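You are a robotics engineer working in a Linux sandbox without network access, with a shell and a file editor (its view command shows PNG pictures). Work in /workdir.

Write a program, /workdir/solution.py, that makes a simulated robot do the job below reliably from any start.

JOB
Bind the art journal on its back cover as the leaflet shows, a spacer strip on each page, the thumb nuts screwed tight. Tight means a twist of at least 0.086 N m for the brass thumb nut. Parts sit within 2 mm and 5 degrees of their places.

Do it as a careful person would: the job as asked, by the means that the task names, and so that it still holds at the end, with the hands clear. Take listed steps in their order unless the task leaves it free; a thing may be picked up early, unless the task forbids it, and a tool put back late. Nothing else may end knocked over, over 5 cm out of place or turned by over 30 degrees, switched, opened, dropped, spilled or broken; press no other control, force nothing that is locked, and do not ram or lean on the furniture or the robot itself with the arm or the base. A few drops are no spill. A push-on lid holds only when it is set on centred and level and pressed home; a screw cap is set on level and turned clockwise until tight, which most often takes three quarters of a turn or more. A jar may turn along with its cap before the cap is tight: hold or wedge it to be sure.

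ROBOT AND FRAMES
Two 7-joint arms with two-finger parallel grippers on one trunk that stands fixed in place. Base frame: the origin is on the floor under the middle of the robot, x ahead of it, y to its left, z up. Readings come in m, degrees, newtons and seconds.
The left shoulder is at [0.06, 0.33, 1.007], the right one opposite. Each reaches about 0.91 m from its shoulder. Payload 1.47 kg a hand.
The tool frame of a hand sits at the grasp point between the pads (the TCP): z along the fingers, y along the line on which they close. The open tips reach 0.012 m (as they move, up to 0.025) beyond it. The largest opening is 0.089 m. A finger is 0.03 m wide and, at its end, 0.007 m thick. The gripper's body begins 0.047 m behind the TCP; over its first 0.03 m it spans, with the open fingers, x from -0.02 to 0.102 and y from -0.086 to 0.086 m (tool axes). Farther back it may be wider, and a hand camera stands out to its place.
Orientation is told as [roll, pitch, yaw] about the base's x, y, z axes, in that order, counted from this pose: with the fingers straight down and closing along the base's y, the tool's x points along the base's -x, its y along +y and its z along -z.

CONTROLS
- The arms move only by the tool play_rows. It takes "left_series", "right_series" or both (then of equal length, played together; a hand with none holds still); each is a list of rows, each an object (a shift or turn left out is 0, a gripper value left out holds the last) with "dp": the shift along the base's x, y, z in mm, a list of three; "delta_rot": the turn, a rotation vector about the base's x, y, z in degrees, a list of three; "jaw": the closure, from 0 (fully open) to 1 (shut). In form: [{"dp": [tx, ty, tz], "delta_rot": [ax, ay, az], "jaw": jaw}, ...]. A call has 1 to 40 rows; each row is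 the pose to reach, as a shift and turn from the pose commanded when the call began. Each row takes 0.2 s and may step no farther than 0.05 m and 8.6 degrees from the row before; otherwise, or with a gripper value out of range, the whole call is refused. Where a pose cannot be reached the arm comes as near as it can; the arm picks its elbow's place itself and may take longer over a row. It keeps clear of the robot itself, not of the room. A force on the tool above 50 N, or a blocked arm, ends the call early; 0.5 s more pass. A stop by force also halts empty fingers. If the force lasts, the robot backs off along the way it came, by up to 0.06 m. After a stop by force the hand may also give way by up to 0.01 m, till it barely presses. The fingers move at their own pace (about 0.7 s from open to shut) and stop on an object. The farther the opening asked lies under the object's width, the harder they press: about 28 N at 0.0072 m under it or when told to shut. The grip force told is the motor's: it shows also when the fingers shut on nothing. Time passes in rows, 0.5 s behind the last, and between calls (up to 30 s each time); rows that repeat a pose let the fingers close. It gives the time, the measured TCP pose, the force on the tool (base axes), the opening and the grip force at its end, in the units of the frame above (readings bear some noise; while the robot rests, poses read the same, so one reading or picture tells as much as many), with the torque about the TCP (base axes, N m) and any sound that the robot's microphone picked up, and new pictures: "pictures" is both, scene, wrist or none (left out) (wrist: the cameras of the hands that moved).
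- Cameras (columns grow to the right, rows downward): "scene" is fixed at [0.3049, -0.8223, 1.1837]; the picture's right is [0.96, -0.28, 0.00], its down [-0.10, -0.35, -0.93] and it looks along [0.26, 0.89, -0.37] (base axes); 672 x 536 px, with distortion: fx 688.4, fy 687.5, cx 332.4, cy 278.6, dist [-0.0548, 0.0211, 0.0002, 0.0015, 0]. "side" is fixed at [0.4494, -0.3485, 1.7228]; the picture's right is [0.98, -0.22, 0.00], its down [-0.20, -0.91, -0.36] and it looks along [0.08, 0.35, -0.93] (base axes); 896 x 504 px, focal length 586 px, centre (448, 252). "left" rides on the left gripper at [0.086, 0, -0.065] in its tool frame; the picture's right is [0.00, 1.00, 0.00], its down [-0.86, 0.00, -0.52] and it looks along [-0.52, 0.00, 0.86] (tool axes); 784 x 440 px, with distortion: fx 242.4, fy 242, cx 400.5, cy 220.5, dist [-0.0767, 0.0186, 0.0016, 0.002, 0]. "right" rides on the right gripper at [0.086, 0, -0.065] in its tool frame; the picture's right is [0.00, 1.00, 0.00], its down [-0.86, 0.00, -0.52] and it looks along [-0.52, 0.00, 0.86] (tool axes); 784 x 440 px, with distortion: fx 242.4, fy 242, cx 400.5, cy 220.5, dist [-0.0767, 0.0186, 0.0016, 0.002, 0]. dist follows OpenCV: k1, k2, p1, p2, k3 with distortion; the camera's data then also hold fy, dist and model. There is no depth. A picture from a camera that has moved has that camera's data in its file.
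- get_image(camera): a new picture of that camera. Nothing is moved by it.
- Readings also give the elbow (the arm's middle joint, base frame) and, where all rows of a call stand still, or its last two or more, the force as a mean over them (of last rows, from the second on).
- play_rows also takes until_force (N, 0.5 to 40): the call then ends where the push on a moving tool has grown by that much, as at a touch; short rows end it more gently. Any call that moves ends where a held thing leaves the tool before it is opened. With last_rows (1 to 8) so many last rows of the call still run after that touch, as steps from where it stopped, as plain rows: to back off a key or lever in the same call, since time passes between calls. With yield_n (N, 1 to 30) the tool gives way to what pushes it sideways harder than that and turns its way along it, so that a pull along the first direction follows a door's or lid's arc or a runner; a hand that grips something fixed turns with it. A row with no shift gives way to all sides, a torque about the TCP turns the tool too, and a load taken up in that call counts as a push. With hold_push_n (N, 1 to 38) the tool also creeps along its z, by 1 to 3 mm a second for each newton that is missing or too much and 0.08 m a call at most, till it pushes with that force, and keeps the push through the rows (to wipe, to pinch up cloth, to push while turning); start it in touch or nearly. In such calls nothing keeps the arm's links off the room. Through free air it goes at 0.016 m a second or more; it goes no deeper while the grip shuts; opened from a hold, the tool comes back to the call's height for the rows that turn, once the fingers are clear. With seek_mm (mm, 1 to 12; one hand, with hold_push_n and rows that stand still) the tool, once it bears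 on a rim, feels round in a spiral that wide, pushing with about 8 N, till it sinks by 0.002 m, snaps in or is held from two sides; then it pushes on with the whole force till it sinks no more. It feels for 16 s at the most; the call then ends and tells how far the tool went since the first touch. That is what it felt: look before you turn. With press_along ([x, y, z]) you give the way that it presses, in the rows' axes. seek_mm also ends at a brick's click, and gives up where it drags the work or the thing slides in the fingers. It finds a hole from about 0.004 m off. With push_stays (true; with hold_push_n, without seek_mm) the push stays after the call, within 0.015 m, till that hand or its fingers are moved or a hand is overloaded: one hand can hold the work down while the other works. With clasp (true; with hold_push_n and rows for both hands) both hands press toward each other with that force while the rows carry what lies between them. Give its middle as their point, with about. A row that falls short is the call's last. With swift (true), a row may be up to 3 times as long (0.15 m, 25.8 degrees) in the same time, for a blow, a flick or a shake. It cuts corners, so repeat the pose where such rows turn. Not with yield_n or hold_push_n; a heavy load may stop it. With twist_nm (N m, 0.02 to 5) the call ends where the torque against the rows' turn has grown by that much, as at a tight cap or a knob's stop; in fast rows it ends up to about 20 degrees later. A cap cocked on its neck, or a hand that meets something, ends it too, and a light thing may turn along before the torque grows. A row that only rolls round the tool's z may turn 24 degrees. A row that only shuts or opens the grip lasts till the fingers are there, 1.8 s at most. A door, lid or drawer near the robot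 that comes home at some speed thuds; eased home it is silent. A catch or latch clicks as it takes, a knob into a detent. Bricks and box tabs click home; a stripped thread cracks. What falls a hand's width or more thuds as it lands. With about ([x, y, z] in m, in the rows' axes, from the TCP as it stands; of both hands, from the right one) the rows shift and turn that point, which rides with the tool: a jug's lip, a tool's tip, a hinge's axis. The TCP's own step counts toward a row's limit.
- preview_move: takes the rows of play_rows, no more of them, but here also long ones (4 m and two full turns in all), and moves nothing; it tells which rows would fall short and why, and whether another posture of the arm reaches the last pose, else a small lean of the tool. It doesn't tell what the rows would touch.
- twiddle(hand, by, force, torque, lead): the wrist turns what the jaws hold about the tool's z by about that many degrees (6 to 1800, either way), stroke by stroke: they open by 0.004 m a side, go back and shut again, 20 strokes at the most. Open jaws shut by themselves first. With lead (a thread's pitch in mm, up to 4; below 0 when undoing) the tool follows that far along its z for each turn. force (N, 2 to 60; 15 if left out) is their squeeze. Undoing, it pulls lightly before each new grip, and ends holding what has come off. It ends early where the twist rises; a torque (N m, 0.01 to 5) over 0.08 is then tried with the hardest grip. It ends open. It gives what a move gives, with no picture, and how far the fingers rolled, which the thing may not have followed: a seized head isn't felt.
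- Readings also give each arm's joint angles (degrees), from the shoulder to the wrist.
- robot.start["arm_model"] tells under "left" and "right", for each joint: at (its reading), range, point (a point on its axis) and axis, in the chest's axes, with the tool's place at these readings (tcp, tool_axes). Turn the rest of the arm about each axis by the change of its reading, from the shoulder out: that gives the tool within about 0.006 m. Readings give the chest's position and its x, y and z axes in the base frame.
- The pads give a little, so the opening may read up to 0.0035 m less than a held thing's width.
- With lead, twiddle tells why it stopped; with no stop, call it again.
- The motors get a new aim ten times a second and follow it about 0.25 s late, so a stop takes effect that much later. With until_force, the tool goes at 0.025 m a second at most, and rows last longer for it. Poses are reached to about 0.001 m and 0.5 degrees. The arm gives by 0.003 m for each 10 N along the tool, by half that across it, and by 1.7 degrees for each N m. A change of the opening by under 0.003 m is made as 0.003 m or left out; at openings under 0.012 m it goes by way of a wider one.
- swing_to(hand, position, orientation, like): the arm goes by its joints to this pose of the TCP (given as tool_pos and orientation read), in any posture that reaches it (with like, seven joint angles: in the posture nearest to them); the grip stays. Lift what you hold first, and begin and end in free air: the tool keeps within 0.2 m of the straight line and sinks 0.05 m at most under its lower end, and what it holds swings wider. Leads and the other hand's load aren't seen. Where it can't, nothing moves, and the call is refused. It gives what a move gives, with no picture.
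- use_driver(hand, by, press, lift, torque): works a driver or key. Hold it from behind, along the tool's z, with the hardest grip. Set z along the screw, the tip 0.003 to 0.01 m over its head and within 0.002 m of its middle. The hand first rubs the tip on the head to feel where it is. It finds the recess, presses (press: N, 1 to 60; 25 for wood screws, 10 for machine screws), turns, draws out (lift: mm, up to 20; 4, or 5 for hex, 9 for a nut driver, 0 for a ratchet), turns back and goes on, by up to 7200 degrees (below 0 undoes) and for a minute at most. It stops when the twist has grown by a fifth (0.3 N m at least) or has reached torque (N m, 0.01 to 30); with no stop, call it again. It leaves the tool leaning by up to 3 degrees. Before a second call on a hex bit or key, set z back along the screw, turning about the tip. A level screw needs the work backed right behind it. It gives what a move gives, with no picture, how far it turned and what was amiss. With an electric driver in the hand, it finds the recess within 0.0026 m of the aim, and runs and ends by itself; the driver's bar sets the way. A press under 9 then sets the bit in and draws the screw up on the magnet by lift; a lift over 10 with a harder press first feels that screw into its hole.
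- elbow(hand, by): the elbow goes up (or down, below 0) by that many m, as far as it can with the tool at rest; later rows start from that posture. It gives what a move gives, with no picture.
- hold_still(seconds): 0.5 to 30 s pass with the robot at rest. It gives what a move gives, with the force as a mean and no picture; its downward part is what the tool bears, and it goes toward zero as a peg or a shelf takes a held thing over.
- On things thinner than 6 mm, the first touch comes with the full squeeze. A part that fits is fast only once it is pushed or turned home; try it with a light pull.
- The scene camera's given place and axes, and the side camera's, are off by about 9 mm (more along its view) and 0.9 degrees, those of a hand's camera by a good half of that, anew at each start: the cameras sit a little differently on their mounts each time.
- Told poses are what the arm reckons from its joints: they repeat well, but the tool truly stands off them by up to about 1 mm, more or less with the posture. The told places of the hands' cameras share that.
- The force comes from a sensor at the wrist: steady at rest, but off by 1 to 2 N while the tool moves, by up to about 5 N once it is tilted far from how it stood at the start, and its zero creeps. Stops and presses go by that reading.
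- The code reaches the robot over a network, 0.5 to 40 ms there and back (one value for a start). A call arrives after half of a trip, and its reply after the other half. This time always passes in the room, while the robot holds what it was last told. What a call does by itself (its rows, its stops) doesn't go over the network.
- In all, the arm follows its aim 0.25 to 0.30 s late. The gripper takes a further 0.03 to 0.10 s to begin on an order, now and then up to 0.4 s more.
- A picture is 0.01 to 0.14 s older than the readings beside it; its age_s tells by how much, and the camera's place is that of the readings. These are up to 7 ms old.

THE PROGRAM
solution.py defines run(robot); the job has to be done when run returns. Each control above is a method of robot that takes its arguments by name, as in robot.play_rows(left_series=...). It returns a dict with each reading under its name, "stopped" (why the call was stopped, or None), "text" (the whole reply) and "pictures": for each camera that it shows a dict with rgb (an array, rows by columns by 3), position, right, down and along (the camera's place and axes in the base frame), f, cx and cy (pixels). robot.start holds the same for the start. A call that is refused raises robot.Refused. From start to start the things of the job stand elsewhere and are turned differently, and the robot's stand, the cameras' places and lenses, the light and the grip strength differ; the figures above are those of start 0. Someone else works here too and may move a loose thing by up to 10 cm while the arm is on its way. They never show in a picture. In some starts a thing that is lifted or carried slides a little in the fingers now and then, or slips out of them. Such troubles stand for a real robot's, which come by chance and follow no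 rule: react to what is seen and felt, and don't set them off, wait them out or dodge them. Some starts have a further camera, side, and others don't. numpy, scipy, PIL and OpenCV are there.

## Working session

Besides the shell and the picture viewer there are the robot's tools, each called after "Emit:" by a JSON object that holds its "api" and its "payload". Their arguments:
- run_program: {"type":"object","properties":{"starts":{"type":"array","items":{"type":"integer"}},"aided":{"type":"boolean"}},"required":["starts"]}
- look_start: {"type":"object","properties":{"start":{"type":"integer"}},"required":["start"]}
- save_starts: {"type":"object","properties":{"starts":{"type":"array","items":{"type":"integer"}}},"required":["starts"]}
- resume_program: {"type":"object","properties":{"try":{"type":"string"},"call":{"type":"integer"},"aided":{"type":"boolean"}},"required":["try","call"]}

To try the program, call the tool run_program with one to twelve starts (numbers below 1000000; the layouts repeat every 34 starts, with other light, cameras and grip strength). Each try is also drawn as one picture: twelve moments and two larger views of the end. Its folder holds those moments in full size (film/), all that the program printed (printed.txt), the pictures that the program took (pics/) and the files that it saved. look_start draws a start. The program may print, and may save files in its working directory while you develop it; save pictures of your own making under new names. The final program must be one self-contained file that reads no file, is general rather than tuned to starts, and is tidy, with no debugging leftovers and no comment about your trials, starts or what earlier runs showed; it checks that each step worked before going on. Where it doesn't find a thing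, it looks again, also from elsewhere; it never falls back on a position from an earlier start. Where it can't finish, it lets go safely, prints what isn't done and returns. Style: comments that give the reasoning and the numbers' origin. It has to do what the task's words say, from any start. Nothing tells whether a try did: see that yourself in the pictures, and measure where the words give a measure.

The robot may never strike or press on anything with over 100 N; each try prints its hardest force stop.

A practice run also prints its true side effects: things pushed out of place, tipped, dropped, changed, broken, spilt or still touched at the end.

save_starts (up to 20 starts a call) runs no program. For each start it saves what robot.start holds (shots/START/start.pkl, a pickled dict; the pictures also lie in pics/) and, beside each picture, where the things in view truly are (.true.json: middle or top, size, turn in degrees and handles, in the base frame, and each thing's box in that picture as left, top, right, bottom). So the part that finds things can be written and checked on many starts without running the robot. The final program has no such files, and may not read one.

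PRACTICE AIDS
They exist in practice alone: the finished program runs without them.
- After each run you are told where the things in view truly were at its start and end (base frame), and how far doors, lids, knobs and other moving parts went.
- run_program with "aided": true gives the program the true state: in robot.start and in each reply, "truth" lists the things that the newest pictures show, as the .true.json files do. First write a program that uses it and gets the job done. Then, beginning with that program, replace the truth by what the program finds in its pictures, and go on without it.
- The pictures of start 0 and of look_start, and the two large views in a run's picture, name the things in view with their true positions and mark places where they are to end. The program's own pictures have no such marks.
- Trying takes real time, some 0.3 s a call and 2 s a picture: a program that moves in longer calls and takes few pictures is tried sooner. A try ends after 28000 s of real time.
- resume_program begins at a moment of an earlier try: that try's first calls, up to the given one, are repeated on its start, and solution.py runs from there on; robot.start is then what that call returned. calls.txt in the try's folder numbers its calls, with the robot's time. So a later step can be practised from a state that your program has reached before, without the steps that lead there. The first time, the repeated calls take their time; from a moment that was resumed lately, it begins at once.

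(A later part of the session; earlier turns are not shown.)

```bash
cd /workdir; cat src/job.py
```

```text
# ---------------------------------------------------------------------------------------------
# The job.
# ---------------------------------------------------------------------------------------------
# Places from which the left hand looks over its half of the bench (the right one mirrors them):
# TCP from the bench's middle, bearing, lean. The wide spread of bearings settles the camera's mount.
LOOKOUTS = (((-0.07, 0.16, 0.17), -120, (0, -12)), ((-0.04, 0.20, 0.115), -135, (0, 0)),
            ((-0.06, 0.15, 0.115), -90, (0, 0)), ((-0.06, 0.23, 0.115), -60, (-18, 0)),
            ((-0.06, 0.20, 0.115), 0, (0, -18)), ((-0.06, 0.20, 0.115), 90, (0, 0)))
ASIDES = ((0, 0, 0), (-0.01, 0.09, 0.01), (-0.03, -0.08, 0.03))   # their shifts for a second and a third round
# Where a part is tried on the posts, in turn. A hole has 1.4 mm of play on a tip, and the aim is good to about 1 mm.
PECKS = 0.001 * np.array([(0, 0), (0, 2), (0, -2), (1.7, 1), (-1.7, -1), (1.7, -1), (-1.7, 1)])
# Twists in N m. The wrist's sensor wavers by some 0.03 while it turns, and the pads slip on a nut at 0.15 to 0.22.
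SNUG = 0.125   # shows that a nut has come down
TIGHT = 0.18   # the last turn: twice what is asked


class Setback(Exception):
    """Something did not come off; looking again may mend it."""


class Job:
    def __init__(self, robot):
        self.robot = robot
        self.hands = [Hand(robot, "right"), Hand(robot, "left")]
        self.hand = None      # the hand that is over the bench
        self.hold = None      # the pose, in its tool frame, of what it holds
        self.book_seen_by = None   # the hand that has measured the book since it was last touched
        self.room = None
        self.loose, self.stack = [], []

    # ----- Finding the things -----

    def first_look(self):
        pictures = self.robot.start["pictures"]
        views = [View(pictures[name]) for name in ("scene", "side") if name in pictures]
        views += [hand.view(pictures[hand.name]) for hand in self.hands]
        for hand in self.hands:
            hand.unfold()
        for bearing in (-90, -20, None):
            bench = find_bench(views)
            if bench is not None or bearing is None:
                return bench
            for hand in self.hands:
                hand.move(hand_pose(hand.shoulder + (0.42, -0.12 * hand.side, 0.03), bearing * hand.side))
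                views.append(hand.look())
                hand.move(hand.parking)

    def look_round(self, hand, middle, aside):
        self.call(hand)
        views = []
        for place, bearing, (roll, pitch) in LOOKOUTS:
            place = middle + np.multiply(np.add(place, aside), (1, hand.side, 1))
            hand.move(hand_pose(place, bearing * hand.side, (roll * hand.side, pitch, 0)), WIDEST)
            views.append(hand.look())
        return views

    def survey(self):
        bench = self.first_look()
        if bench is None:
            raise Setback("the kit was not found")
        views, spots = {hand: [] for hand in self.hands}, {}
        for aside in ASIDES:
            for hand in self.hands:
                views[hand] += self.look_round(hand, bench[:3, 3], aside)
                if hand not in spots and (calibrated := calibrate(views[hand])):
                    hand.mount, spots[hand] = calibrated
                    hand.board_tint = np.median([view.find_board_tint() for view in views[hand]], axis=0)
                    for view in views[hand]:
                        view.remount(hand.mount)
                        view.board = hand.board_tint
            if len(spots) == 2 and self.take_stock(sum(views.values(), []), np.vstack(list(spots.values())), bench):
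                return
        raise Setback("not all of the kit was found")

    def take_stock(self, views, spots, bench):
        plane = shift(*bench[:2, 3], find_level(spots, bench)) @ turn(Z, -90)
        score, pose = search(views, BACK, plane, (0.1, 0.1), swing=45, cell=0.002)[0]
        pose = level(fit_outline(views, BACK, pose, (0.003, 0.003, 0.0005, 0.1, 0.1, 2)).pose)
        back, bench = Part(BACK, spine_side(views, BACK, pose)), pose @ turn(Z, 90)
        leaflet = find_leaflet(spots, bench)
        self.stack, self.loose = [back], []
        for kind in dict.fromkeys(STEPS):
            drops = (REST, REST + BOARD) if kind is NUT else (0.0,)
            found = find_parts(views, kind, bench, self.stack + self.loose, drops)[:STEPS.count(kind)]
            self.loose += [Part(kind, spine_side(views, kind, self.refined(views, kind, pose))) for _, pose in found]
        if score < 0.3 or leaflet is None or len(self.loose) < len(STEPS):
            return False
        self.room = Room(views, bench, leaflet)
        return True

    @staticmethod
    def refined(views, kind, pose):
        showing = [view for view in views if view.share(kind.tint, apply(pose, circle(kind.width / 3, kind.thick))) > 0.2]
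        near = sorted(showing or views, key=lambda view: np.linalg.norm(view.origin - pose[:3, 3]))[:4]
        fit = fit_outline(near, kind, pose, (0.004, 0.004, 0.004, 0.1, 0.1, 2))
        return level(fit.pose) if is_sure(fit) else pose

    def others(self, part):
        return [other for other in self.stack + self.loose if other is not part]

    def look_at(self, point, bearing, height):
        """A view of a place, from as nearly above it as the arm at work can get."""
        hand = self.hand
        easy = apply(self.room.bench, np.array([-0.12, 0.15 * hand.side, height]))
        poses = [hand_pose(place, bearing) for place in np.linspace((*point[:2], easy[2]), easy, 30)]
        self.travel(next((pose for pose in poses if np.isfinite(strain(hand, pose, self.room, WIDEST))), poses[-1]), WIDEST)
        return hand.look()

    def call_to(self, point):
        """Have a hand at work that gets to this place: the one on its side, unless it lies near the middle."""
        across = apply(invert(self.room.bench), point)[1]
        self.call(self.hand if self.hand and across * self.hand.side > -0.06 else self.hands[int(across > 0)])

    def look_about(self, point):
        """Views of a place from three sides."""
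        self.call_to(point)
        return [self.look_at(point, bearing, 0.09) for bearing in np.copysign(90, self.hand.bearing) * np.array([1, 0, -1])]

    def find(self, part):
        """Look for a lost part where it was last known to be, and then all over the bench."""
        kind, bench = part.kind, self.room.bench
        twins = [other for other in self.others(part) if other.kind is kind and (kind.round or other in self.loose)]
        for aside in (None, *ASIDES):
            places = [part.pose]
            if aside is not None:
                views = sum((self.look_round(hand, bench[:3, 3], aside) for hand in self.hands), [])
                places = [pose for _, pose in find_parts(views, kind, bench, twins, (0.0, REST, REST + BOARD))[:2]]
            for place in places:
                views = self.look_about(place[:3, 3])
                for view in views:
                    view.hide([apply(twin.pose, body_of(kind)) for twin in twins])
                pose = see_astray(views, kind, shift(*place[:2, 3], self.room.level))
                if pose is not None:
                    part.pose, part.lost = spine_side(views, kind, pose), False
                    return
        raise Setback(f"the {kind.name} cannot be found")

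    def locate(self, part, views):
        """Measure a loose part in close views, before it is taken."""
        pose = see_near(views, part.kind, part.pose)
        if pose is None:
            part.lost = True
            raise Setback(f"the {part.kind.name} is not where it was")
        before, part.pose = part.pose, spine_side(views, part.kind, pose)
        if distance(before, part.pose) > 0.008 or before[:3, 0] @ part.pose[:3, 0] < 0:
            raise Setback(f"the {part.kind.name} lies otherwise than it did")

    def fit_book(self, views, moved):
        """Measure the book by its top sheets, given a guess of how it has moved. Tells whether they lie as they should."""
        sheets = [part for part in self.stack if not part.kind.round]
        # A strip is too narrow to tell its own height, so the page under it comes first.
        sheets = sheets[-2:] if sheets[-1].kind is STRIP else sheets[-1:]
        places, sure = [], False
        for sheet, slack in zip(sheets, (0.002, 0.001)):
            fit = see_stacked(views, sheet.kind, moved @ sheet.pose, slack)
            sure = shows(views, sheet.kind, fit) and tilt(fit.pose) < 4
            if sure:
                moved = level(fit.pose) @ invert(sheet.pose)
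                places.append(moved @ self.stack[0].pose)
        if sure:
            moved = level(np.mean(places, axis=0)) @ invert(self.stack[0].pose)
            for part in self.stack:
                part.pose = moved @ part.pose
        self.book_seen_by = self.hand if sure else None
        return sure

    def see_book(self):
        """Measure the book with the hand that is to work on it: it has play in its brackets, and each arm has
        its own small errors. One view confuses farther with lower, so there are two, about a quarter turn apart."""
        hand = self.hand
        views = [hand.look(), self.look_at(self.stack[0].pose[:3, 3], 0 if abs(hand.bearing) > 45 else -90 * hand.side, 0.07)]
        return self.fit_book(views, np.eye(4))

    def find_book(self):
        """Look for a book that has been nudged, from three sides. Failing that too, it is taken to lie
        where it last did: the posts are felt for in any case."""
        sheet = [part for part in self.stack if part.kind.spine][-1]
        views = self.look_about(sheet.pose[:3, 3])
        _, place = search(views, sheet.kind, sheet.pose, (0.04, 0.04), swing=15)[0]
        for hidden in np.linspace(0, STRIP.width, 4):   # a strip may hide the page's spine
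            if self.fit_book(views, place @ shift(0, hidden, 0) @ invert(sheet.pose)):
                return

    def seat(self, kind, post):
        """Where the next part is to lie."""
        height = sum(part.kind.thick for part in self.stack if not part.kind.round) + (WASHER.thick if kind is NUT else 0)
        return self.stack[0].pose @ shift(post, BACK.spine - kind.spine, height)

    def free_places(self, part):
        """Where a part can be laid down, the nearest to the robot first: on empty rests or, if it is round, between them."""
        kinds = (STRIP,) if part.kind is STRIP else (*PAGES, FRONT)
        homes = [other.home for other in self.stack + self.loose if other.kind in kinds]
        free = [home for home in homes if not any(covers(kinds[-1], home, other.pose[:3, 3], 0.012) for other in self.others(part))]
        return [home @ shift(0, 0, -REST * part.kind.round) @ turn(Z, half)
                for home in sorted(free, key=lambda home: home[0, 3]) for half in (0, 180)]

    # ----- Moving about -----

    def call(self, hand):
        """One hand works at a time; the other waits out of its way."""
        if self.hand is not hand:
            self.park()
        self.hand = hand

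    def park(self):
        if self.hand:
            if self.room:
                self.travel(self.hand.parking, WIDEST)
            self.hand.move(self.hand.parking, WIDEST)
            self.hand = None

    def travel(self, goal, opening=None, load=None):
        """Go up to cruising height and over to above the goal. `load` is the kind of part that is held."""
        hand = self.hand
        points = np.vstack([hand_points(hand.opening), hand_points(opening or hand.opening)]
                           + ([apply(self.hold, body_of(load))] if load else []))
        up = self.room.cruising(hand.aim, points, load)
        stopped = hand.move(up, step=0.015) if distance(up, hand.aim) > 0.002 else None
        stopped = stopped or hand.play(self.room.way(hand, goal, points, load), opening)
        if stopped:
            raise Setback(f"the {hand.name} arm was stopped: {stopped}")

    # ----- Taking and laying down -----

    def planner(self, part):
        return Planner(self.hands, self.hand, self.room, self.stack + self.loose, part)

    def pick(self, part, grasp):
        """Look at the part from above and from close by, and take it."""
        hand, grip, kind, planner = grasp.hand, grasp.grip, part.kind, self.planner(part)
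        self.travel(planner.settled(grasp), grip.opening)
        views = [hand.look()]
        self.locate(part, views)
        above = np.ptp(apply(part.pose, body_of(kind))[:, 2]) + 0.016
        hand.move(shift(0, 0, above) @ planner.settled(grasp), step=0.02)
        self.locate(part, views + [hand.look()])
        pose = planner.settled(grasp)
        part.missed.append(pose)
        part.lost = True
        # On a bare top the pads get hold only with their very tips, so they go on until they feel it,
        # to some 3 mm under the part.
        deeper = max(0.0, 0.0055 - overlap_of(kind, part.pose, grip, pose))
        if hand.sink(shift(0, 0, -deeper) @ pose) > 0.0055:
            raise Setback(f"the fingers met something beside the {kind.name}")
        if not hand.grip(grip.kind):
            hand.set_jaws(grip.opening)
            raise Setback(f"the {kind.name} was not gripped")
        part.missed = []
        # The pads draw the part onto their middle line; along them it stays where it was seen.
        along, _, up = (grip.pose @ invert(hand.measured) @ as_gripped(kind, part.pose)[1])[:3, 3]
        self.hold = invert(grip.pose) @ shift(along, 0, up)

    def carry(self, part, goal):
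        """Bring the held part to above the hand's goal."""
        try:
            self.travel(goal, load=part.kind)
        finally:
            part.pose = self.hand.measured @ self.hold

    def lay_down(self, part):
        """Lay the held part on the free place that is easiest to get at."""
        hand, opening = self.hand, part.kind.width + APPROACH
        places = [place @ turn(Z, by) for place in self.free_places(part) for by in range(0, 180, 15 if part.kind.round else 180)]
        place = min(places, key=lambda place: strain(hand, place @ invert(self.hold), self.room, opening) + 200 * place[0, 3])
        pose = place @ invert(self.hold)
        self.carry(part, pose)
        hand.move(shift(0, 0, 0.015) @ pose, step=0.015)
        hand.sink(shift(0, 0, -REST) @ pose)
        part.pose, part.lost = place, hand.read("gripper_width") < part.kind.width - 0.007
        self.let_go(opening)

    def let_go(self, opening):
        self.hold = None
        self.hand.set_jaws(opening)

    def relay(self, part):
        """Move a part that lies aslant, or too far off for a true grip, to where it can be taken well.
        If the pads have little or no room beside it, push it to where they have."""
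        planner = self.planner(part)
        grasps = (planner.grasp(part.pose, place, rough=True) for place in self.free_places(part))
        grasp = planner.grasp(part.pose, rough=True) and next(filter(None, grasps), None)
        doubt = grasp.cost + 60 * len(part.missed) if grasp else np.inf
        push = planner.push() if doubt > 120 else None
        if push and push.cost < doubt - 50:
            self.push(part, push)
            raise Setback(f"the {part.kind.name} had to be pushed clear")
        if not grasp:
            part.lost = True
            raise Setback(f"the {part.kind.name} cannot be got at")
        self.call(grasp.hand)
        self.pick(part, grasp)
        self.lay_down(part)

    def push(self, part, push):
        hand, way = push.hand, unit(push.by)
        self.call(hand)
        self.travel(push.pose, PUSHING)
        self.book_seen_by, part.missed, part.lost = None, [], True
        part.aimed_at.append(part.pose[:3, 3] + push.by)
        hand.move(shift(0, 0, np.ptp(apply(part.pose, body_of(part.kind))[:, 2]) + 0.015) @ push.pose, step=0.01)
        # The tips feel for the ground and glide just above it; 4 N stop them, short of the 6 that slide the board.
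        deeper = 0.003 * push.on_ground
        if hand.sink(shift(0, 0, -deeper) @ push.pose) < deeper + 0.003:
            start = hand.aim
            hand.move(shift(push.by + RUN_UP * way + 0.0004 * Z) @ start, step=0.004, until_force=4)
            part.pose = shift(hand.aim[:3, 3] - start[:3, 3] - RUN_UP * way) @ part.pose
            hand.move(shift(-0.003 * way) @ hand.aim)
        hand.rise(0.005, opening=0.012)

    # ----- The steps -----

    def bring(self, part, post):
        """Take a part and set it on its post or posts."""
        def plan():
            hides_book = covers(BACK, self.stack[0].pose, part.pose[:3, 3], 0.02) and not part.kind.round
            if not (part.lost or is_aslant(part.kind, part.pose) or hides_book or len(part.missed) > 1):
                return self.planner(part).grasp(part.pose, seat)

        seat = self.seat(part.kind, post)
        grasp = plan()
        if not grasp:
            self.relay(part)
            grasp = plan()
        if not grasp:
            raise Setback(f"the {part.kind.name} cannot be brought to the book yet")
        self.call(grasp.hand)
        if self.book_seen_by is not grasp.hand:
            self.travel(grasp.seat @ turn(Z, grasp.facing) @ grasp.grip.pose, WIDEST)
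            if not self.see_book():
                self.find_book()
                self.call(grasp.hand)
            grasp = grasp._replace(seat=self.seat(part.kind, post) @ invert(seat) @ grasp.seat)
        self.pick(part, grasp)
        self.book_seen_by = None
        (self.set_on if part.kind is NUT else self.thread)(part, grasp)

    def offer(self, part, grasp):
        """Hold the part over the posts and see how it lies in the fingers. Returns the hand's pose with it seated."""
        hand, seat = self.hand, grasp.seat @ turn(Z, grasp.facing)
        self.carry(part, seat @ invert(self.hold))
        view = hand.look()
        if not hand.holds(part.kind):
            raise Setback(f"the {part.kind.name} slipped from the fingers")
        self.hold = invert(hand.measured) @ see_held(view, grasp.grip, hand.measured @ self.hold).pose
        if hand.spare_reach(seat @ invert(self.hold)) < 0.002:
            raise Setback(f"the {part.kind.name} has slid in the fingers so that the arm falls short")
        return seat @ invert(self.hold)

    def thread(self, part, grasp):
        """Lower a sheet or a washer over the posts and let go of it on the stack."""
        hand, kind = self.hand, part.kind
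        tips, shoulders = self.stack[0].pose[2, 3] - grasp.seat[2, 3] + np.array([POST_TOP, SHOULDER])
        seated = self.offer(part, grasp)
        # The fingertips reach below the part and land first; it slides the rest of the way by its own weight.
        landed = grasp.seat[2, 3] - apply(seated, hand_points(kind.width))[:, 2].min()
        for aside in PECKS:
            goal = shift(*aside, 0) @ seated
            hand.move(shift(0, 0, tips + 0.003) @ goal, step=0.01)
            height = hand.sink(goal)
            if not hand.holds(kind):
                raise Setback(f"the {kind.name} slipped from the fingers")
            if height < (tips + max(shoulders, landed)) / 2:
                break
        else:
            raise Setback(f"the {kind.name} did not go over the posts")
        # A sheet has to get past the shoulders, where its holes have 0.5 mm of play, and on until a finger
        # is on the page beneath or on its collage: let go higher up, a page tips and jams.
        enough = min(landed + ART + 0.0025, max(shoulders - 0.0022, landed * (kind is STRIP) + 0.001))
        for _ in range(3):
            if height > enough and hand.holds(kind) and not kind.round:
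                height = hand.seek(goal)
        part.pose, part.lost = grasp.seat, not hand.holds(kind)
        self.let_go(kind.width + 0.012)

    def press_spine(self, sheet):
        """Press a sheet that hangs on the posts down onto the stack, with the fingertips between its holes."""
        hand, kind = self.hand, sheet.kind
        goal = choose_stance(hand, self.room, sheet.pose @ shift(0, kind.spine, kind.thick - 0.003), (0, 180))
        self.travel(goal, 0.002)
        self.book_seen_by = None
        hand.move(shift(0, 0, self.room.level + POST_TOP + 0.012 - sheet.pose[2, 3]) @ goal, step=0.01)
        height = hand.sink(goal)
        for _ in range(4):
            if height > 0.0055:
                height = hand.seek(goal)
        hand.rise(0.005, opening=0.012)
        if height > 0.0055:
            sheet.lost = True
            raise Setback(f"the {kind.name} does not go down the posts")

    def press_home(self, washer):
        """A washer is let go above the post's shoulder and may hang on it, 2.3 mm too high. Feel its
        top against the cover with the fingertips astride the post, and rub it down if it does."""
        hand = self.hand
        goal = choose_stance(hand, self.room, shift(0, 0, -0.005) @ washer.pose, range(-180, 180, 15))
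        self.travel(goal, WASHER.width + 0.012)
        hand.move(shift(0, 0, 0.013) @ goal, step=0.01)
        cover = hand.sink(goal)
        hand.rise(0.009)
        hand.set_jaws(0.010)
        height = hand.rub_down(goal, cover + WASHER.thick + 0.001) - cover
        if not WASHER.thick / 2 < height < WASHER.thick + 0.001:
            washer.lost = True
            raise Setback("the washer does not lie on the cover")

    def set_on(self, nut, grasp):
        """Set a nut on its post and start it on its thread."""
        hand = self.hand
        tips = self.stack[0].pose[2, 3] + POST_TOP - grasp.seat[2, 3]
        for _ in range(3):
            seated = self.offer(nut, grasp)
            sunk = shift(0, 0, tips - NUT_SINKS - 0.003) @ seated
            # The hole is out of sight, so it is felt: the nut sinks lower there than with its rim on the tip.
            on_rim = shift(0.0055 * seated[:3, 1]) @ sunk
            hand.move(shift(0, 0, NUT_SINKS + 0.006) @ on_rim, step=0.01)
            rim = hand.sink(on_rim)
            hand.rise(0.003)
            hand.move(shift(0, 0, rim + 0.003) @ sunk)
            height = hand.rub_down(sunk, rim - NUT_SINKS / 2)
            if not hand.holds(NUT):
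                raise Setback("the nut slipped from the fingers")
            if height < rim - NUT_SINKS / 2:
                axis = level(hand.measured @ self.hold)
                hand.play(stroke(axis, invert(axis) @ hand.aim, 60, press=0.001))
                nut.pose, nut.lost = shift(*axis[:2, 3], grasp.seat[2, 3]), False
                return self.let_go(NUT.width + 0.010)
        raise Setback("the nut did not go onto its post")

    def tighten(self, nut):
        """Turn a nut down in strokes. It has come down when the twist stops a stroke, and then a slow turn twice over."""
        hand = self.hand
        grip, start, sweep = choose_stroke(hand, self.room, nut.pose)
        axis = shift(0, 0, 0.002) @ nut.pose   # halfway down its thread
        first = axis @ turn(Z, start) @ grip.pose
        self.travel(first, NUT.width + 0.010)
        nut.lost = True
        if hand.move(first, step=0.004, until_force=5):
            raise Setback("the fingers met something beside the nut")

        def turned():
            return max(bearing_and_lean(first)[0] - hand.bearing, 0.0)

        stops = 0
        for _ in range(0, 9 * 360, sweep):   # the thread has six turns
            if not hand.grip(NUT):
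                hand.set_jaws(NUT.width + 0.010)
                raise Setback("the nut is not on its post")
            while stops < 3 and turned() < sweep - 16:
                grip = invert(axis) @ hand.aim
                poses = stroke(axis, grip, 16, step=2, press=0) if stops else stroke(axis, grip, sweep - turned())
                stops = stops + 1 if hand.play(poses, twist_nm=SNUG) else 0
            if stops == 3:
                hand.play(stroke(axis, invert(axis) @ hand.aim, 16, step=2, press=0), twist_nm=TIGHT)
            hand.set_jaws(NUT.width + 0.010)
            if stops == 3:
                nut.lost = False
                return
            hand.play(stroke(axis, invert(axis) @ first, turned(), press=0)[-2::-1] + [first])
        raise Setback("the nut does not get tight")

    def add(self, kind, post):
        """Put a part of this kind on the stack: the one that is nearest to the hand at work."""
        part = min((part for part in self.loose if part.kind is kind),
                   key=lambda part: np.linalg.norm(part.pose[:3, 3] - (self.hand or self.hands[0]).shoulder))
        for _ in range(16):
            try:
                self.place(part, post)
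                self.loose.remove(part)
                self.stack.append(part)
                return
            except (Setback, self.robot.Refused) as setback:
                print(f"Setback: {setback}")
                self.empty_hand(part)
        raise Setback(f"the {kind.name} could not be put on")

    def place(self, part, post):
        kind = part.kind
        if part.lost:
            self.find(part)
        seat = self.seat(kind, post)
        if is_threaded(kind, part.pose, seat):
            part.pose = shift(*part.pose[:2, 3], seat[2, 3]) if kind.round else seat
            if not kind.round:
                self.press_spine(part)
        else:
            self.bring(part, post)
            if not (kind.round or part.lost):
                self.travel(self.hand.aim, WIDEST)
                self.stack.append(part)
                part.lost = not self.see_book()
                self.stack.pop()
        if part.lost:
            raise Setback(f"the {kind.name} does not show flat on the book")
        if kind.round:
            (self.tighten if kind is NUT else self.press_home)(part)

    def empty_hand(self, part):
        """After a setback: lay down what is still held, and open the jaws."""
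        hand = self.hand
        if self.hold is not None:
            hand.rest()   # the fingers may still be on their way
            if hand.read("gripper_width") > hand.opening + 0.002:
                try:
                    return self.lay_down(part)
                except Setback as setback:
                    print(f"Setback: {setback}")
            self.let_go(part.kind.width + APPROACH)


def run(robot):
    job, done = Job(robot), 0
    try:
        job.survey()
        for kind in STEPS:
            job.add(kind, POSTS[done % 2] if kind.round else 0.0)
            done += 1
        print("The journal is bound.")
    except (Setback, robot.Refused) as trouble:
        print(f"Not done, since {trouble}. Still to be put on: {', '.join(kind.name for kind in STEPS[done:])}.")
    try:
        job.park()
    except (Setback, robot.Refused) as trouble:
        print(f"The hand is not back in its place, since {trouble}.")
```

```bash
cd /workdir; cat src/vision.py src/survey.py; cat tools/hard.py; cat tools/x6.py tools/x6a.py; cat tools/ed.py
```

```text
def plan_view(views, tints, plane, half, cell):
    """Lay the views over one another on a plane. For each tint: +1 where it shows, -1 where not, 0 unseen."""
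    xs, ys = (np.arange(-int(h / cell), int(h / cell) + 1) * cell for h in half)
    points = apply(plane, np.dstack([*np.meshgrid(xs, ys), np.zeros((len(ys), len(xs)))]))
    total, weights = np.zeros((len(tints), len(ys), len(xs)), np.float32), 1e-9
    for view in views:
        pixels, sight = view.project(points), view.origin - points
        shown = np.array([view.sample(view.likeness(tint), pixels) for tint in tints])
        # A view counts by the pixels that it spends on a cell.
        weight = ~np.isnan(shown[0]) * view.focal[0] ** 2 * abs(sight @ plane[:3, 2]) / np.linalg.norm(sight, axis=2) ** 3
        total += (2 * np.nan_to_num(shown) - 1) * weight
        weights = weights + weight
    return (total / weights).astype(np.float32), points


def stencil(kind, degrees, cell):
    """Weights that sum to +1/2 over a part's outline and to -1/2 over a band around it."""
    band = max(0.004, 2 * cell)
    gap = kind.thick / 4   # seen at a slant, a thick part covers more than its footprint
    steps = int((np.hypot(kind.length, kind.width) / 2 + 2 * band) / cell)
    x, y = np.meshgrid(*[np.arange(-steps, steps + 1) * cell] * 2)
    if kind.round:
        outside = np.hypot(x, y) - kind.width / 2
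    else:
        c, s = np.cos(np.radians(degrees)), np.sin(np.radians(degrees))
        outside = np.maximum(abs(c * x + s * y) - kind.length / 2, abs(c * y - s * x) - kind.width / 2)
    inner, near, far = (ramp(outside, limit + cell / 2, limit - cell / 2) for limit in (0, gap, gap + band))
    around = far - near
    return (inner / inner.sum() - around / around.sum()).astype(np.float32) / 2


def search(views, kind, centre, half, swing=90, cell=0.001, count=1):
    """The best places for a part in the plane of pose `centre`, within `half` (m, along its x and y)
    and `swing` degrees of it, as (score, pose), the best first. An empty board scores 0, a perfect match 1."""
    to_top = shift(0, 0, kind.thick * (0.5 if kind is NUT else 1.0))
    margin = np.hypot(kind.length, kind.width) / 2 + 0.005
    (shown,), points = plan_view(views, [kind.tint], centre @ to_top, np.add(half, margin), cell)
    angles = [0.0] if kind.round else np.arange(-swing, swing + 1, 3.0)
    best, angle = np.full(shown.shape, -1.0), np.zeros(shown.shape)
    for degrees in angles:
        score = cv2.filter2D(shown, -1, stencil(kind, degrees, cell), borderType=cv2.BORDER_CONSTANT)
        angle[score > best] = degrees
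        best = np.maximum(best, score)
    local = apply(invert(centre), points)
    best[(abs(local[..., :2]) > np.add(half, cell)).any(axis=2)] = -1.0
    found = []
    for _ in range(count):
        spot = np.unravel_index(np.argmax(best), best.shape)
        pose = centre @ shift(*local[spot][:2], 0) @ turn(Z, angle[spot])
        found.append((best[spot], pose))
        apart = abs(apply(invert(pose), points)[..., :2])
        best[(apart < 0.9 * np.array([kind.length, kind.width])).all(axis=2)] = -1.0
    return found


def edges_of(kind, pose, view):
    """Points on the edges that a part shows to this view (in the part's frame), the edges' outward
    normals in the picture, and on which of the part's four sides each point lies."""
    corners = corners_of(kind.length, kind.width, kind.thick, kind.round)
    if kind is WASHER:
        corners = np.vstack([circle(kind.width / 2 - inset, z) for inset, z in
                             ((CHAMFER, 0), (0, CHAMFER), (0, kind.thick - CHAMFER), (CHAMFER, kind.thick))])
    local = (apply(pose, corners) - view.origin) @ view.axes
    hull = corners[cv2.convexHull((1000 * local[:, :2] / local[:, 2:]).astype(np.float32), returnPoints=False)[:, 0]]
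    loops = [hull, circle(HOLE / 2, kind.thick, 24)] if kind is WASHER else [hull]
    segments = [ends for loop in loops for ends in zip(loop, np.roll(loop, -1, axis=0))]
    points, ahead = [], []
    for a, b in segments:
        length = np.linalg.norm(b - a)
        steps = max(30 if length > 0.014 else 1, round(length / 0.0015))   # a strip's short ends must count too
        points += [a + (b - a) * (i + 0.5) / steps for i in range(steps)]
        ahead += [(b - a) / length * 1e-4] * steps
    points = np.array(points)
    along = unit(view.project(apply(pose, points + ahead)) - view.project(apply(pose, points)))
    sides = np.round(azimuth(points / (kind.length, kind.width, 1)) / 90) % 4
    return points, np.c_[along[:, 1], -along[:, 0]], sides


def sharpness(inner, outer):
    """The step in colour across an edge, as a share of the brightness there."""
    return np.linalg.norm(outer - inner, axis=-1) / ((inner + outer).mean(axis=-1) / 2 + 30)


def best_on_edges(views, kind, poses, handicaps):
    """Of these neighbouring poses, the one whose edges lie on the sharpest steps of colour, side by side."""
    scores = []
    for view in views:
        points, normals, sides = edges_of(kind, poses[np.argmin(handicaps)], view)
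        pixels = view.project(placed(poses, points))
        sharp = np.nan_to_num(sharpness(*(view.sample(view.colour, pixels + k * normals) for k in (-0.7, 0.7))), nan=0.02)
        scores += [(sharp / (sharp + 0.12))[:, sides == side].mean(axis=1) for side in np.unique(sides)]
    return poses[np.argmax(np.mean(scores, axis=0) - handicaps)]


def edge_offsets(view, kind, pixels, normals, window):
    """How far out along each normal the part's edge lies (pixels), and how clear it is (0 to 1; NaN unseen).

    The edge is the steepest change of colour, preferring one where the part's own hue ends.
    """
    steps = np.arange(-window - 3, window + 3.01, 0.5)
    line = pixels[:, None] + normals[:, None] * steps[:, None]
    colour, alike = view.sample(view.colour, line), view.sample(view.likeness(kind.tint), line)
    seen = ~np.isnan(alike[:, abs(steps) <= 1.5]).any(axis=1)
    span = len(steps) - 12

    def at(values, k):
        return values[:, 6 + k:6 + k + span]

    slope = np.nan_to_num(np.linalg.norm(at(colour, 1) - at(colour, -1), axis=2))
    slope /= np.nan_to_num(colour).mean(axis=(1, 2))[:, None] + 30
    ends = np.clip(sum(np.nan_to_num(at(alike, -k) - at(alike, k)) for k in (3, 4, 5, 6)) / 4, 0, 1)
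    peak = (slope >= np.roll(slope, 1, axis=1)) & (slope > np.roll(slope, -1, axis=1))
    peak[:, [0, -1]] = False
    score = peak * slope / (slope + 0.08) * (0.25 + ends) * np.exp(-0.5 * (steps[6:-6] / (1.2 * window)) ** 2)
    rows, best = np.arange(len(pixels)), score.argmax(axis=1).clip(1, span - 2)
    before, top, after = (slope[rows, best + k] for k in (-1, 0, 1))
    offset = steps[6 + best] + 0.25 * np.clip((after - before) / np.maximum(2 * top - before - after, 1e-6), -1, 1)
    clear = peak[rows, best] * ramp(top, 0.02, 0.06) * (0.6 + 0.4 * ramp(ends[rows, best], 0.1, 0.5))
    return offset, np.where(seen, clear, np.nan)


Fit = namedtuple("Fit", "pose support seen doubt bias")


def fit_outline(views, kind, pose, slack, windows=(7, 5, 3, 2, 1.5)):
    """Lay a part's outline on its edges in the views. `slack` is how far the pose may be off:
    along its own x, y, z (m) and about them (degrees). A seventh unknown takes up the fraction of a
    pixel by which blur moves all edges outward or inward."""
    def moved(x):
        return pose @ shift(x[:3]) @ turn(x[3:6])

    slack = np.r_[slack, 0.15]
    x, nudges = np.zeros(7), np.diag([1e-4] * 3 + [0.1] * 3 + [0])[:6]
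    for window in windows:
        slopes, offsets, clear, sides = [], [], [], []
        for view in views:
            points, normals, side = edges_of(kind, moved(x), view)
            pixels = view.project(apply(moved(x), points))
            offset, weight = edge_offsets(view, kind, pixels + x[6] * normals, normals, window)
            slopes.append(np.transpose([((view.project(apply(moved(x + n), points)) - pixels) * normals).sum(1) / n.max()
                                        for n in nudges] + [np.ones(len(points))]))
            offsets.append(offset)
            clear.append(weight)
            sides.append(side)
        slopes, offsets, clear, sides = map(np.concatenate, (slopes, offsets, clear, sides))
        step = np.zeros(7)
        for width in np.linspace(1.0, 0.4, 6) * window:
            # Neighbouring points share their errors, so each counts as good to 1.5 pixels only.
            weight = np.nan_to_num(clear) / (1 + ((offsets - slopes @ step) / width) ** 2) ** 2 / 1.5 ** 2
            normal = slopes.T @ (slopes * weight[:, None]) + np.diag(slack ** -2.0)
            step = np.linalg.solve(normal, slopes.T @ (weight * offsets) - x / slack ** 2)
        x = x + step
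    agree = clear * (abs(offsets - slopes @ step) < 0.8)
    seen = [agree[(sides == side) & ~np.isnan(agree)] for side in range(4)]
    support = np.array([a.mean() if len(a) >= 5 else np.nan for a in seen])
    return Fit(moved(x), support, np.mean(~np.isnan(agree)), np.sqrt(np.diag(np.linalg.inv(normal)))[:6], x[6])


def spine_side(views, kind, pose):
    """The pose or its half turn, whichever has the holes (on the back cover: the posts) where they show."""
    def evidence(pose):
        if kind is BACK:
            shafts = np.array([(x, kind.spine, z) for x in POSTS for z in np.linspace(0.008, POST_TOP, 15)])
            return mean_seen([view.share(NUT.tint, apply(pose, shafts)) for view in views])
        return mean_seen([np.median(sharpness(*(view.sample(view.colour, view.project(apply(pose, ring))[None]) for ring in rings)))
                          for view in views for x in POSTS
                          for rings in [[circle(r * HOLE, kind.thick, 16) + (x, kind.spine, 0) for r in (0.25, 0.75)]]])

    other = pose @ turn(Z, 180)
    return other if kind.spine and evidence(other) > evidence(pose) + 0.2 else pose


def is_sure(fit):
    """Three sides of a part at least show an edge where the fitted outline runs."""
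    return np.sum(fit.support > 0.45) >= min(3, np.isfinite(fit.support).sum()) >= 2


def see_held(view, grip, pose):
    """Where a part is between the pads. They fix it crosswise, but it may slide and tip between them."""
    kind, pivot = grip.kind, shift(grip.offset, 0, 0)
    grid = np.array(list(product(np.arange(-0.012, 0.0121, 0.0005), [0] if kind.round else np.arange(-8, 8.1),
                                 np.arange(-0.006, 0.0061, 0.001))))
    poses = np.array([pose @ pivot @ shift(x, 0, z) @ turn(Y, tip) @ invert(pivot) for x, tip, z in grid])
    # One view can hardly tell along from down for a small part; of the two, down is the likelier slide.
    pose = best_on_edges([view], kind, poses, 0.04 * np.linalg.norm(grid / (0.004, 8, 0.008), axis=1))
    return fit_outline([view], kind, pose, (0.0007, 0.0005, 0.001, 1, 1, 1), (2.5, 2, 1.5))


def see_stacked(views, kind, pose, slack):
    """Where a sheet lies on the book, if within 3 mm sideways and `slack` in height of the pose."""
    aside = np.arange(-0.003, 0.0031, 0.0005)
    grid = np.array(list(product(aside, aside, np.linspace(-slack, slack, 5), (-1, 0, 1))))
    poses = np.array([pose @ shift(x, y, z) @ turn(Z, yaw) for x, y, z, yaw in grid])
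    pose = best_on_edges(views, kind, poses, 0.02 * np.linalg.norm(grid / (0.003, 0.003, slack, 2), axis=1))
    return fit_outline(views, kind, pose, (0.001, 0.001, slack / 2, 0.7, 0.3, 1), (2.5, 2, 1.5))


def shows(views, kind, fit):
    """Whether the part is there: its edges where they were fitted, and its tint within them."""
    inside = apply(fit.pose, outline(kind, -0.003))
    return is_sure(fit) and mean_seen([view.share(kind.tint, inside) for view in views]) > 0.3


def see_near(views, kind, pose):
    """The part, if it lies about where this pose says; else None."""
    place = search(views, kind, pose, (max(kind.length / 4, 0.008), 0.008), swing=9)[0][1]
    fits = [fit_outline(views, kind, guess, (0.003, 0.003, 0.002, 0.7, 0.7, 2)) for guess in (pose, place)]
    fits = [fit for fit in fits if shows(views, kind, fit)]
    return max(fits, key=lambda fit: np.nanmean(fit.support)).pose if fits else None


def outline(kind, grown, count=48):
    """Points round a part at half its height, on an outline grown by so much."""
    if kind.round:
        return circle(kind.width / 2 + grown, kind.thick / 2, count)
    square = circle(1, 0, count) / abs(circle(1, 0, count)).max(axis=1, keepdims=True)
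    return square * (kind.length / 2 + grown, kind.width / 2 + grown, 0) + kind.thick / 2 * Z


def lean_to_fit(views, kind, pose):
    """From a level guess, shift and tilt a part until its tint shows within its outline and not round it.
    Each round draws poses round the best tenth of the last. Returns the score, as of search(), and the pose."""
    grown = np.array([-0.005, -0.0025, -0.0007, 0.0018, 0.003, 0.005])
    points, weights = np.vstack([outline(kind, by) for by in grown]), np.repeat(-np.sign(grown), 48) / (48 * len(grown))
    random = np.random.default_rng(0)
    mean, spread = np.zeros(6), np.diag([0.007, 0.007, 0.007, 20, 15, 6]) ** 2
    for _ in range(14):
        drawn = random.multivariate_normal(mean, spread, 300)
        poses = np.array([pose @ shift(x[:3]) @ turn(x[3:] * (1, 1, not kind.round)) for x in drawn])
        shown = [2 * view.sample(view.likeness(kind.tint), view.project(placed(poses, points))) - 1 for view in views]
        scores = np.nan_to_num(shown).mean(axis=0) @ weights
        best = drawn[np.argsort(scores)[-30:]]
        mean, spread = best.mean(axis=0), 0.8 * np.cov(best.T) + 0.3 * spread
    return scores.max(), poses[scores.argmax()]


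def see_astray(views, kind, around):
    """A part that was dropped or moved, within 12 cm of the level pose `around` at the height of the
    rests: it may lie on the table, on other parts or against the posts. None if it does not show."""
    hits = [hit for z in np.arange(-REST - BOARD, POST_TOP, BOARD)
            for hit in search(views, kind, around @ shift(0, 0, z), (0.12, 0.12), cell=0.002, count=2)]
    hits = [hit if kind is NUT else lean_to_fit(views, kind, hit[1]) for hit in sorted(hits, key=lambda hit: -hit[0])[:5]]
    for score, pose in sorted(hits, key=lambda hit: -hit[0]):
        fit = fit_outline(views, kind, pose, (0.003, 0.003, 0.003, 4, 4, 2), (5, 3, 2, 1.5))
        # Across a narrow part a tilt hardly shows, so it is taken to lie flat unless that fits clearly worse.
        tips = 0.1 if kind.round else 4
        flat = level(fit.pose) if kind.round else unrolled(fit.pose)
        flat = fit_outline(views, kind, flat, (0.002, 0.002, 0.002, 0.1, tips, 2), (3, 2, 1.5))
        if kind.width < 0.02 and np.nanmean(flat.support) > np.nanmean(fit.support) - 0.12:
            fit = flat
        if score > 0.25 and is_sure(fit):
            return fit.pose
    return None
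# ---------------------------------------------------------------------------------------------
# Finding the things. `bench` is a level frame under the back cover's middle, x away from the robot.
# ---------------------------------------------------------------------------------------------
def find_bench(views):
    """The bench, to a few cm, from far-off views; None if they do not show it.

    The four pages show in the same place in all views only on the plane in which they lie. The
    back cover is the plate on that plane that is navy all over; the front one bears a label.
    """
    def pages_at(height):   # looked for in all that the arms can reach in front of the robot
        shown, points = plan_view(views, [page.tint for page in PAGES], shift(0.65, 0, height), (0.40, 0.70), 0.006)
        scores = [cv2.blur(s, (11, 11)) for s in shown]
        return sum(s.max() for s in scores), [points.reshape(-1, 3)[s.argmax()] for s in scores]

    height = max(np.arange(0.60, 0.96, 0.02), key=lambda h: pages_at(h)[0])
    height = max(height + np.arange(-0.015, 0.016, 0.005), key=lambda h: pages_at(h)[0])
    pages, places = pages_at(height)
    middle = shift(np.mean(places, axis=0) - BLUE.thick * Z) @ turn(Z, -90)
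    score, pose = search(views, BACK, middle, (0.30, 0.20), swing=45, cell=0.004)[0]
    return pose @ turn(Z, 90) if pages > 0 and score > 0.2 else None


def find_level(spots, bench):
    """The height of the pages' undersides: most of the texture near the bench is the art on them."""
    heights = spots[(abs(apply(invert(bench), spots)) < (0.15, 0.35, 0.06)).all(axis=1), 2]
    alike = abs(heights - heights[:, None]) < 0.003
    return np.median(heights[alike[alike.sum(axis=1).argmax()]]) - BLUE.thick


def find_leaflet(spots, bench):
    """The middle of the leaflet's lower edge (x across it, y up it, z out of it), or None: most
    of the textured spots above and behind the board lie on its plane."""
    local = apply(invert(bench), spots)
    spots = spots[(local[:, 2] > 0.02) & (local[:, 0] > 0) & (np.linalg.norm(local, axis=1) < 0.5)]
    if len(spots) < 30:
        return None
    threes = spots[np.random.default_rng(0).integers(len(spots), size=(300, 3))]
    normals = np.cross(threes[:, 1] - threes[:, 0], threes[:, 2] - threes[:, 0])
    on = abs(spots @ normals.T - (threes[:, 0] * normals).sum(1)) < 0.003 * np.linalg.norm(normals, axis=1)
    spots = spots[on[:, on.sum(0).argmax()]]
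    normal = np.linalg.svd(spots - spots.mean(0), full_matrices=False)[2][2]
    normal *= np.sign(normal[2])
    across = unit(np.cross(Z, normal))
    pose = shift(spots.mean(0))
    pose[:3, :3] = np.transpose([across, np.cross(normal, across), normal])
    # Its margins are blank, so it is taken to stand as nearly behind the book as the print allows.
    printed, half = apply(invert(pose), spots)[:, 0], LEAFLET[0] / 2
    middle = np.clip((invert(pose) @ bench)[0, 3], np.percentile(printed, 99) - half, np.percentile(printed, 1) + half)
    return pose @ shift(middle, (bench[2, 3] - REST - pose[2, 3]) / pose[2, 1], 0)


def covers(kind, pose, point, margin=0.0):
    return (abs(apply(invert(pose), point)[:2]) < (kind.length / 2 + margin, kind.width / 2 + margin)).all()


def find_parts(views, kind, bench, others, drops):
    """All parts of a kind that lie flat, these `drops` under the height of the rests, as (score, pose),
    the best first. `others` are parts known to be there, whose art must not be mistaken for one."""
    least = {STRIP: 0.5, WASHER: 0.6, NUT: 0.5}.get(kind, 0.3)   # between a part's score and the best of the clutter
    found = [hit for drop in drops
             for hit in search(views, kind, bench @ shift(0, 0, -drop) @ turn(Z, -90), (0.42, 0.25), cell=0.002, count=12)]
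    parts = []
    for score, pose in sorted(found, key=lambda hit: -hit[0]):
        taken = [(part.kind, part.pose) for part in others] + [(kind, known) for _, known in parts]
        if score < least or any(covers(*known, pose[:3, 3], 0.004) for known in taken):
            continue
        top = apply(pose, circle(0.005, kind.thick))
        if kind is not NUT or mean_seen([view.share(GOLD, top) for view in views]) > 0.3:
            parts.append((score, pose))
    return parts


class Part:
    def __init__(self, kind, pose):
        self.kind, self.pose = kind, pose
        self.home = pose   # where it lay at first, on its rests
        self.lost = False  # if so, the pose is only where it was last known to be
        self.missed = []   # poses in which a hand failed to get hold of it
        self.aimed_at = []   # places toward which it was pushed
src=open('/workdir/tools/plantest.py').read().split("if __name__")[0];exec(src)
def gs(PL,p,place,g):
    if not g: return 'none'
    return '%s r%d p%d o%d c%d'%(g.hand.name[0],g.grip.roll,round(np.degrees(np.arcsin(g.grip.pose[2,1]))),g.grip.offset*1e3,g.cost)
def case(s,idx,x,y,z,tx=0,ty=0,nstack=0):
    hands,R,parts=world(s);p=parts[idx];h=.003
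    for q in parts[1:idx]:
        if not q.kind.round: q.pose=parts[0].pose@shift(0,BACK.spine-q.kind.spine,h);h+=q.kind.thick
    p.pose=R.bench@shift(x/1e3,y/1e3,(z-757)/1e3)@turn(Z,-90)@turn(Y,-tx)@turn(X,ty)
    PL=Planner(hands,hands[1],R,parts,p);t0=time.time();g=PL.grasp(p.pose,rough=True);t1=time.time()
    r=PL.resting(p.pose)
    o='%d %s (%d,%d,%d) t%d,%d rest z%.0f t%.0f: '%(s,p.kind.name[:5],x,y,z,tx,ty,r[2,3]*1e3,tilt(r))+gs(PL,p,p.pose,g)
    if g: o+=' ov%.1f'%(1e3*overlap_of(p.kind,p.pose,g.grip,PL.settled(g)))
    u=PL.push();t2=time.time()
    if u:
        b,l=bearing_and_lean(u.pose);r=PL.resting(shift(u.by)@p.pose)
        o+=' | push %s %s bearing %.0f lean %s tip z%.1f %s c%.0f -> t%.0f %s'%((u.by[:2]*1e3).round(),u.hand.name[0],b,l[:2].round(),1e3*apply(u.pose,hand_points(PUSHING))[:,2].min(),'G'*int(u.on_ground),u.cost,tilt(r),gs(PL,p,r,PL.grasp(r,rough=True)))
    print(o,'t %.1f %.1f'%(t1-t0,t2-t1),flush=True)
C=[(11,1,-90,236,755.5,0,-14),(22,1,-84,236,754.5,0,-12),(11,1,-80,236,754,0,-10),(11,3,-2,0,780,0,33),(11,5,76,233,757),(22,5,36,236,758.5,0,-3),(16,2,-46,43,749),(16,2,-46,0,749),(11,2,-46,10,749),(22,2,-46,0,749),(16,4,-44,-28,752,3,0),(5,9,-18,-17,781,0,5),(11,1,-4,2,777,0,40),(5,1,-6,0,774.5,0,31),(11,1,-16,20,760),(23,7,-16,-20,776),(11,10,-21,-56,784),(11,10,-40,-56,752,0,25),(11,10,0,-76,749),(17,10,3,-70,749),(11,12,42,10,749)]
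k=int(sys.argv[1]) if len(sys.argv)>1 else None
if len(sys.argv)>2: C=[C[int(i)] for i in sys.argv[2:]]
for c in (C if k is None else C[k::2]): case(*c)
# repeated injected drops at chosen or random places of the natural way; _PLAN is set by a file given after this one
_rs = np.random.default_rng(int(_tm.time() * 1e6) % 1000003)
_carry = Job.carry
def _natural(job, part, goal):
    b = invert(job.room.bench); a, e = apply(b, part.home[:3, 3])[:2], apply(b, (goal @ job.hold)[:3, 3])[:2]
    pts = np.array([a, (-.016, a[1]), (-.016, e[1]), e] if part.kind.width > .03 else [a, e])
    L = np.r_[0, np.cumsum(np.linalg.norm(np.diff(pts, axis=0), axis=1))]; t = np.clip(_rs.uniform(-.03, L[-1] + .02), 0, L[-1])
    return 1000 * np.array([np.interp(t, L, pts[:, k]) for k in (0, 1)]) + _rs.normal(0, 1.5, 2)
def _xcarry(job, part, goal):
    if _sys._getframe(1).f_code.co_name == 'offer' and getattr(part, 'todo', None):
        at = part.todo.pop(0); part.tries = 0; h = job.hand
        at = _natural(job, part, goal) if at is None else np.array(at)
        held = goal @ job.hold; g = shift(apply(job.room.bench, np.r_[at / 1000, 0]) * (1, 1, 0) - held[:3, 3] * (1, 1, 0)) @ goal
        if h.spare_reach(job.room.cruising(g, hand_points(h.opening))) > .002:
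            _carry(job, part, g); _log('DROP', part.kind.name, '%.0f %.0f' % tuple(at)); o = h.opening
            h.play([h.aim] * 2, part.kind.width + 0.008); h.play([h.aim] * 2, o)
            raise Setback('dropped')
    _carry(job, part, goal)
Job.carry = _xcarry
class _GiveUp(Exception): pass
def _limit(job):
    place = job.place
    def limited(part, post):
        if not hasattr(part, 'todo'): part.todo, part.tries = list(_todo(job, part)), 0
        part.tries += 1
        if part.tries > 8: raise _GiveUp
        place(part, post)
    job.place = limited
def _add(job, kind, post):
    part = min((p for p in job.loose if p.kind is kind), key=lambda p: np.linalg.norm(p.pose[:3, 3] - (job.hand or job.hands[0]).shoulder))
    while True:
        try:
            job.place(part, post); job.loose.remove(part); job.stack.append(part); _log('DONE', kind.name, len(job.stack) - 1); return
        except (Setback, job.robot.Refused) as e:
            if not isinstance(e, Setback): _log('!! SETBACK refused', e)
            job.empty_hand(part)
def _run(robot):
    job = _JOB[0] = Job(robot); job.survey(); _limit(job); tighten = job.tighten
    try:
        for done, kind in _steps(job):
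            job.tighten = tighten if done == 12 else lambda nut: None
            _add(job, kind, POSTS[done % 2] if kind.round else 0.0)
    except _GiveUp: _log('GAVE UP', kind.name)
    job.park()
_sa = see_astray
_JOB = [None]
def see_astray(views, kind, around):
    if kind is WASHER:
        for v in views: v.hide([apply(p.pose, corners_of(.12, .055, .006)) for p in _JOB[0].loose if p.kind in PAGES])
    return _sa(views, kind, around)
_CAP = 1000
def _mode(job): return {(648, 75): 0, (698, 25): 1, (748, 25): 2, (698, -125): 3}.get(tuple(int(round((v - o) / 50) * 50 + o) for v, o in zip(job.room.bench[:2, 3] * 1000, (48, 25))), 4)
def _steps(job):
    _log('MODE', _mode(job))
    return list(enumerate(STEPS)) if _mode(job) < 4 else [(9, WASHER), (11, NUT), (10, WASHER), (12, NUT)]
def _todo(job, part):
    m = _mode(job)
    if part.kind is BLUE: return [[(-16, 10), (-82, 236), (-16, 130)], [(-84, 236), (-30, 236), (-5, 0)], [(-16, 20), (-80, 236)], [(-6, 0), (-16, 110), (-55, 236)]][m]
    if part.kind is STRIP: return [[(-46, 0), (0, 20)], [(-46, 43), (-30, 20)], [(-46, 10)], [(-44, -20), (8, 0)]][m]
    if part.kind is YELLOW: return [(-16, -30), (-16, -125)]
    return [None] * 4
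_fp = Job.free_places
Job.free_places = lambda job, part: _fp(job, part) if _mode(job) < 4 else [job.room.bench @ shift(-.02, y, -REST) @ turn(Z, h) for y in (-.12, .12) for h in (0, 180)]
def sub(f,a,b,n=1):
    s=open(f'/workdir/src/{f}.py').read();assert s.count(a)>=1,(f,a);open(f'/workdir/src/{f}.py','w').write(s.replace(a,b) if n==0 else s.replace(a,b,n))
def between(f,a,b,new):
    s=open(f'/workdir/src/{f}.py').read();i=s.index(a);j=s.index(b,i) if b else len(s);open(f'/workdir/src/{f}.py','w').write(s[:i]+new+s[j:])
```

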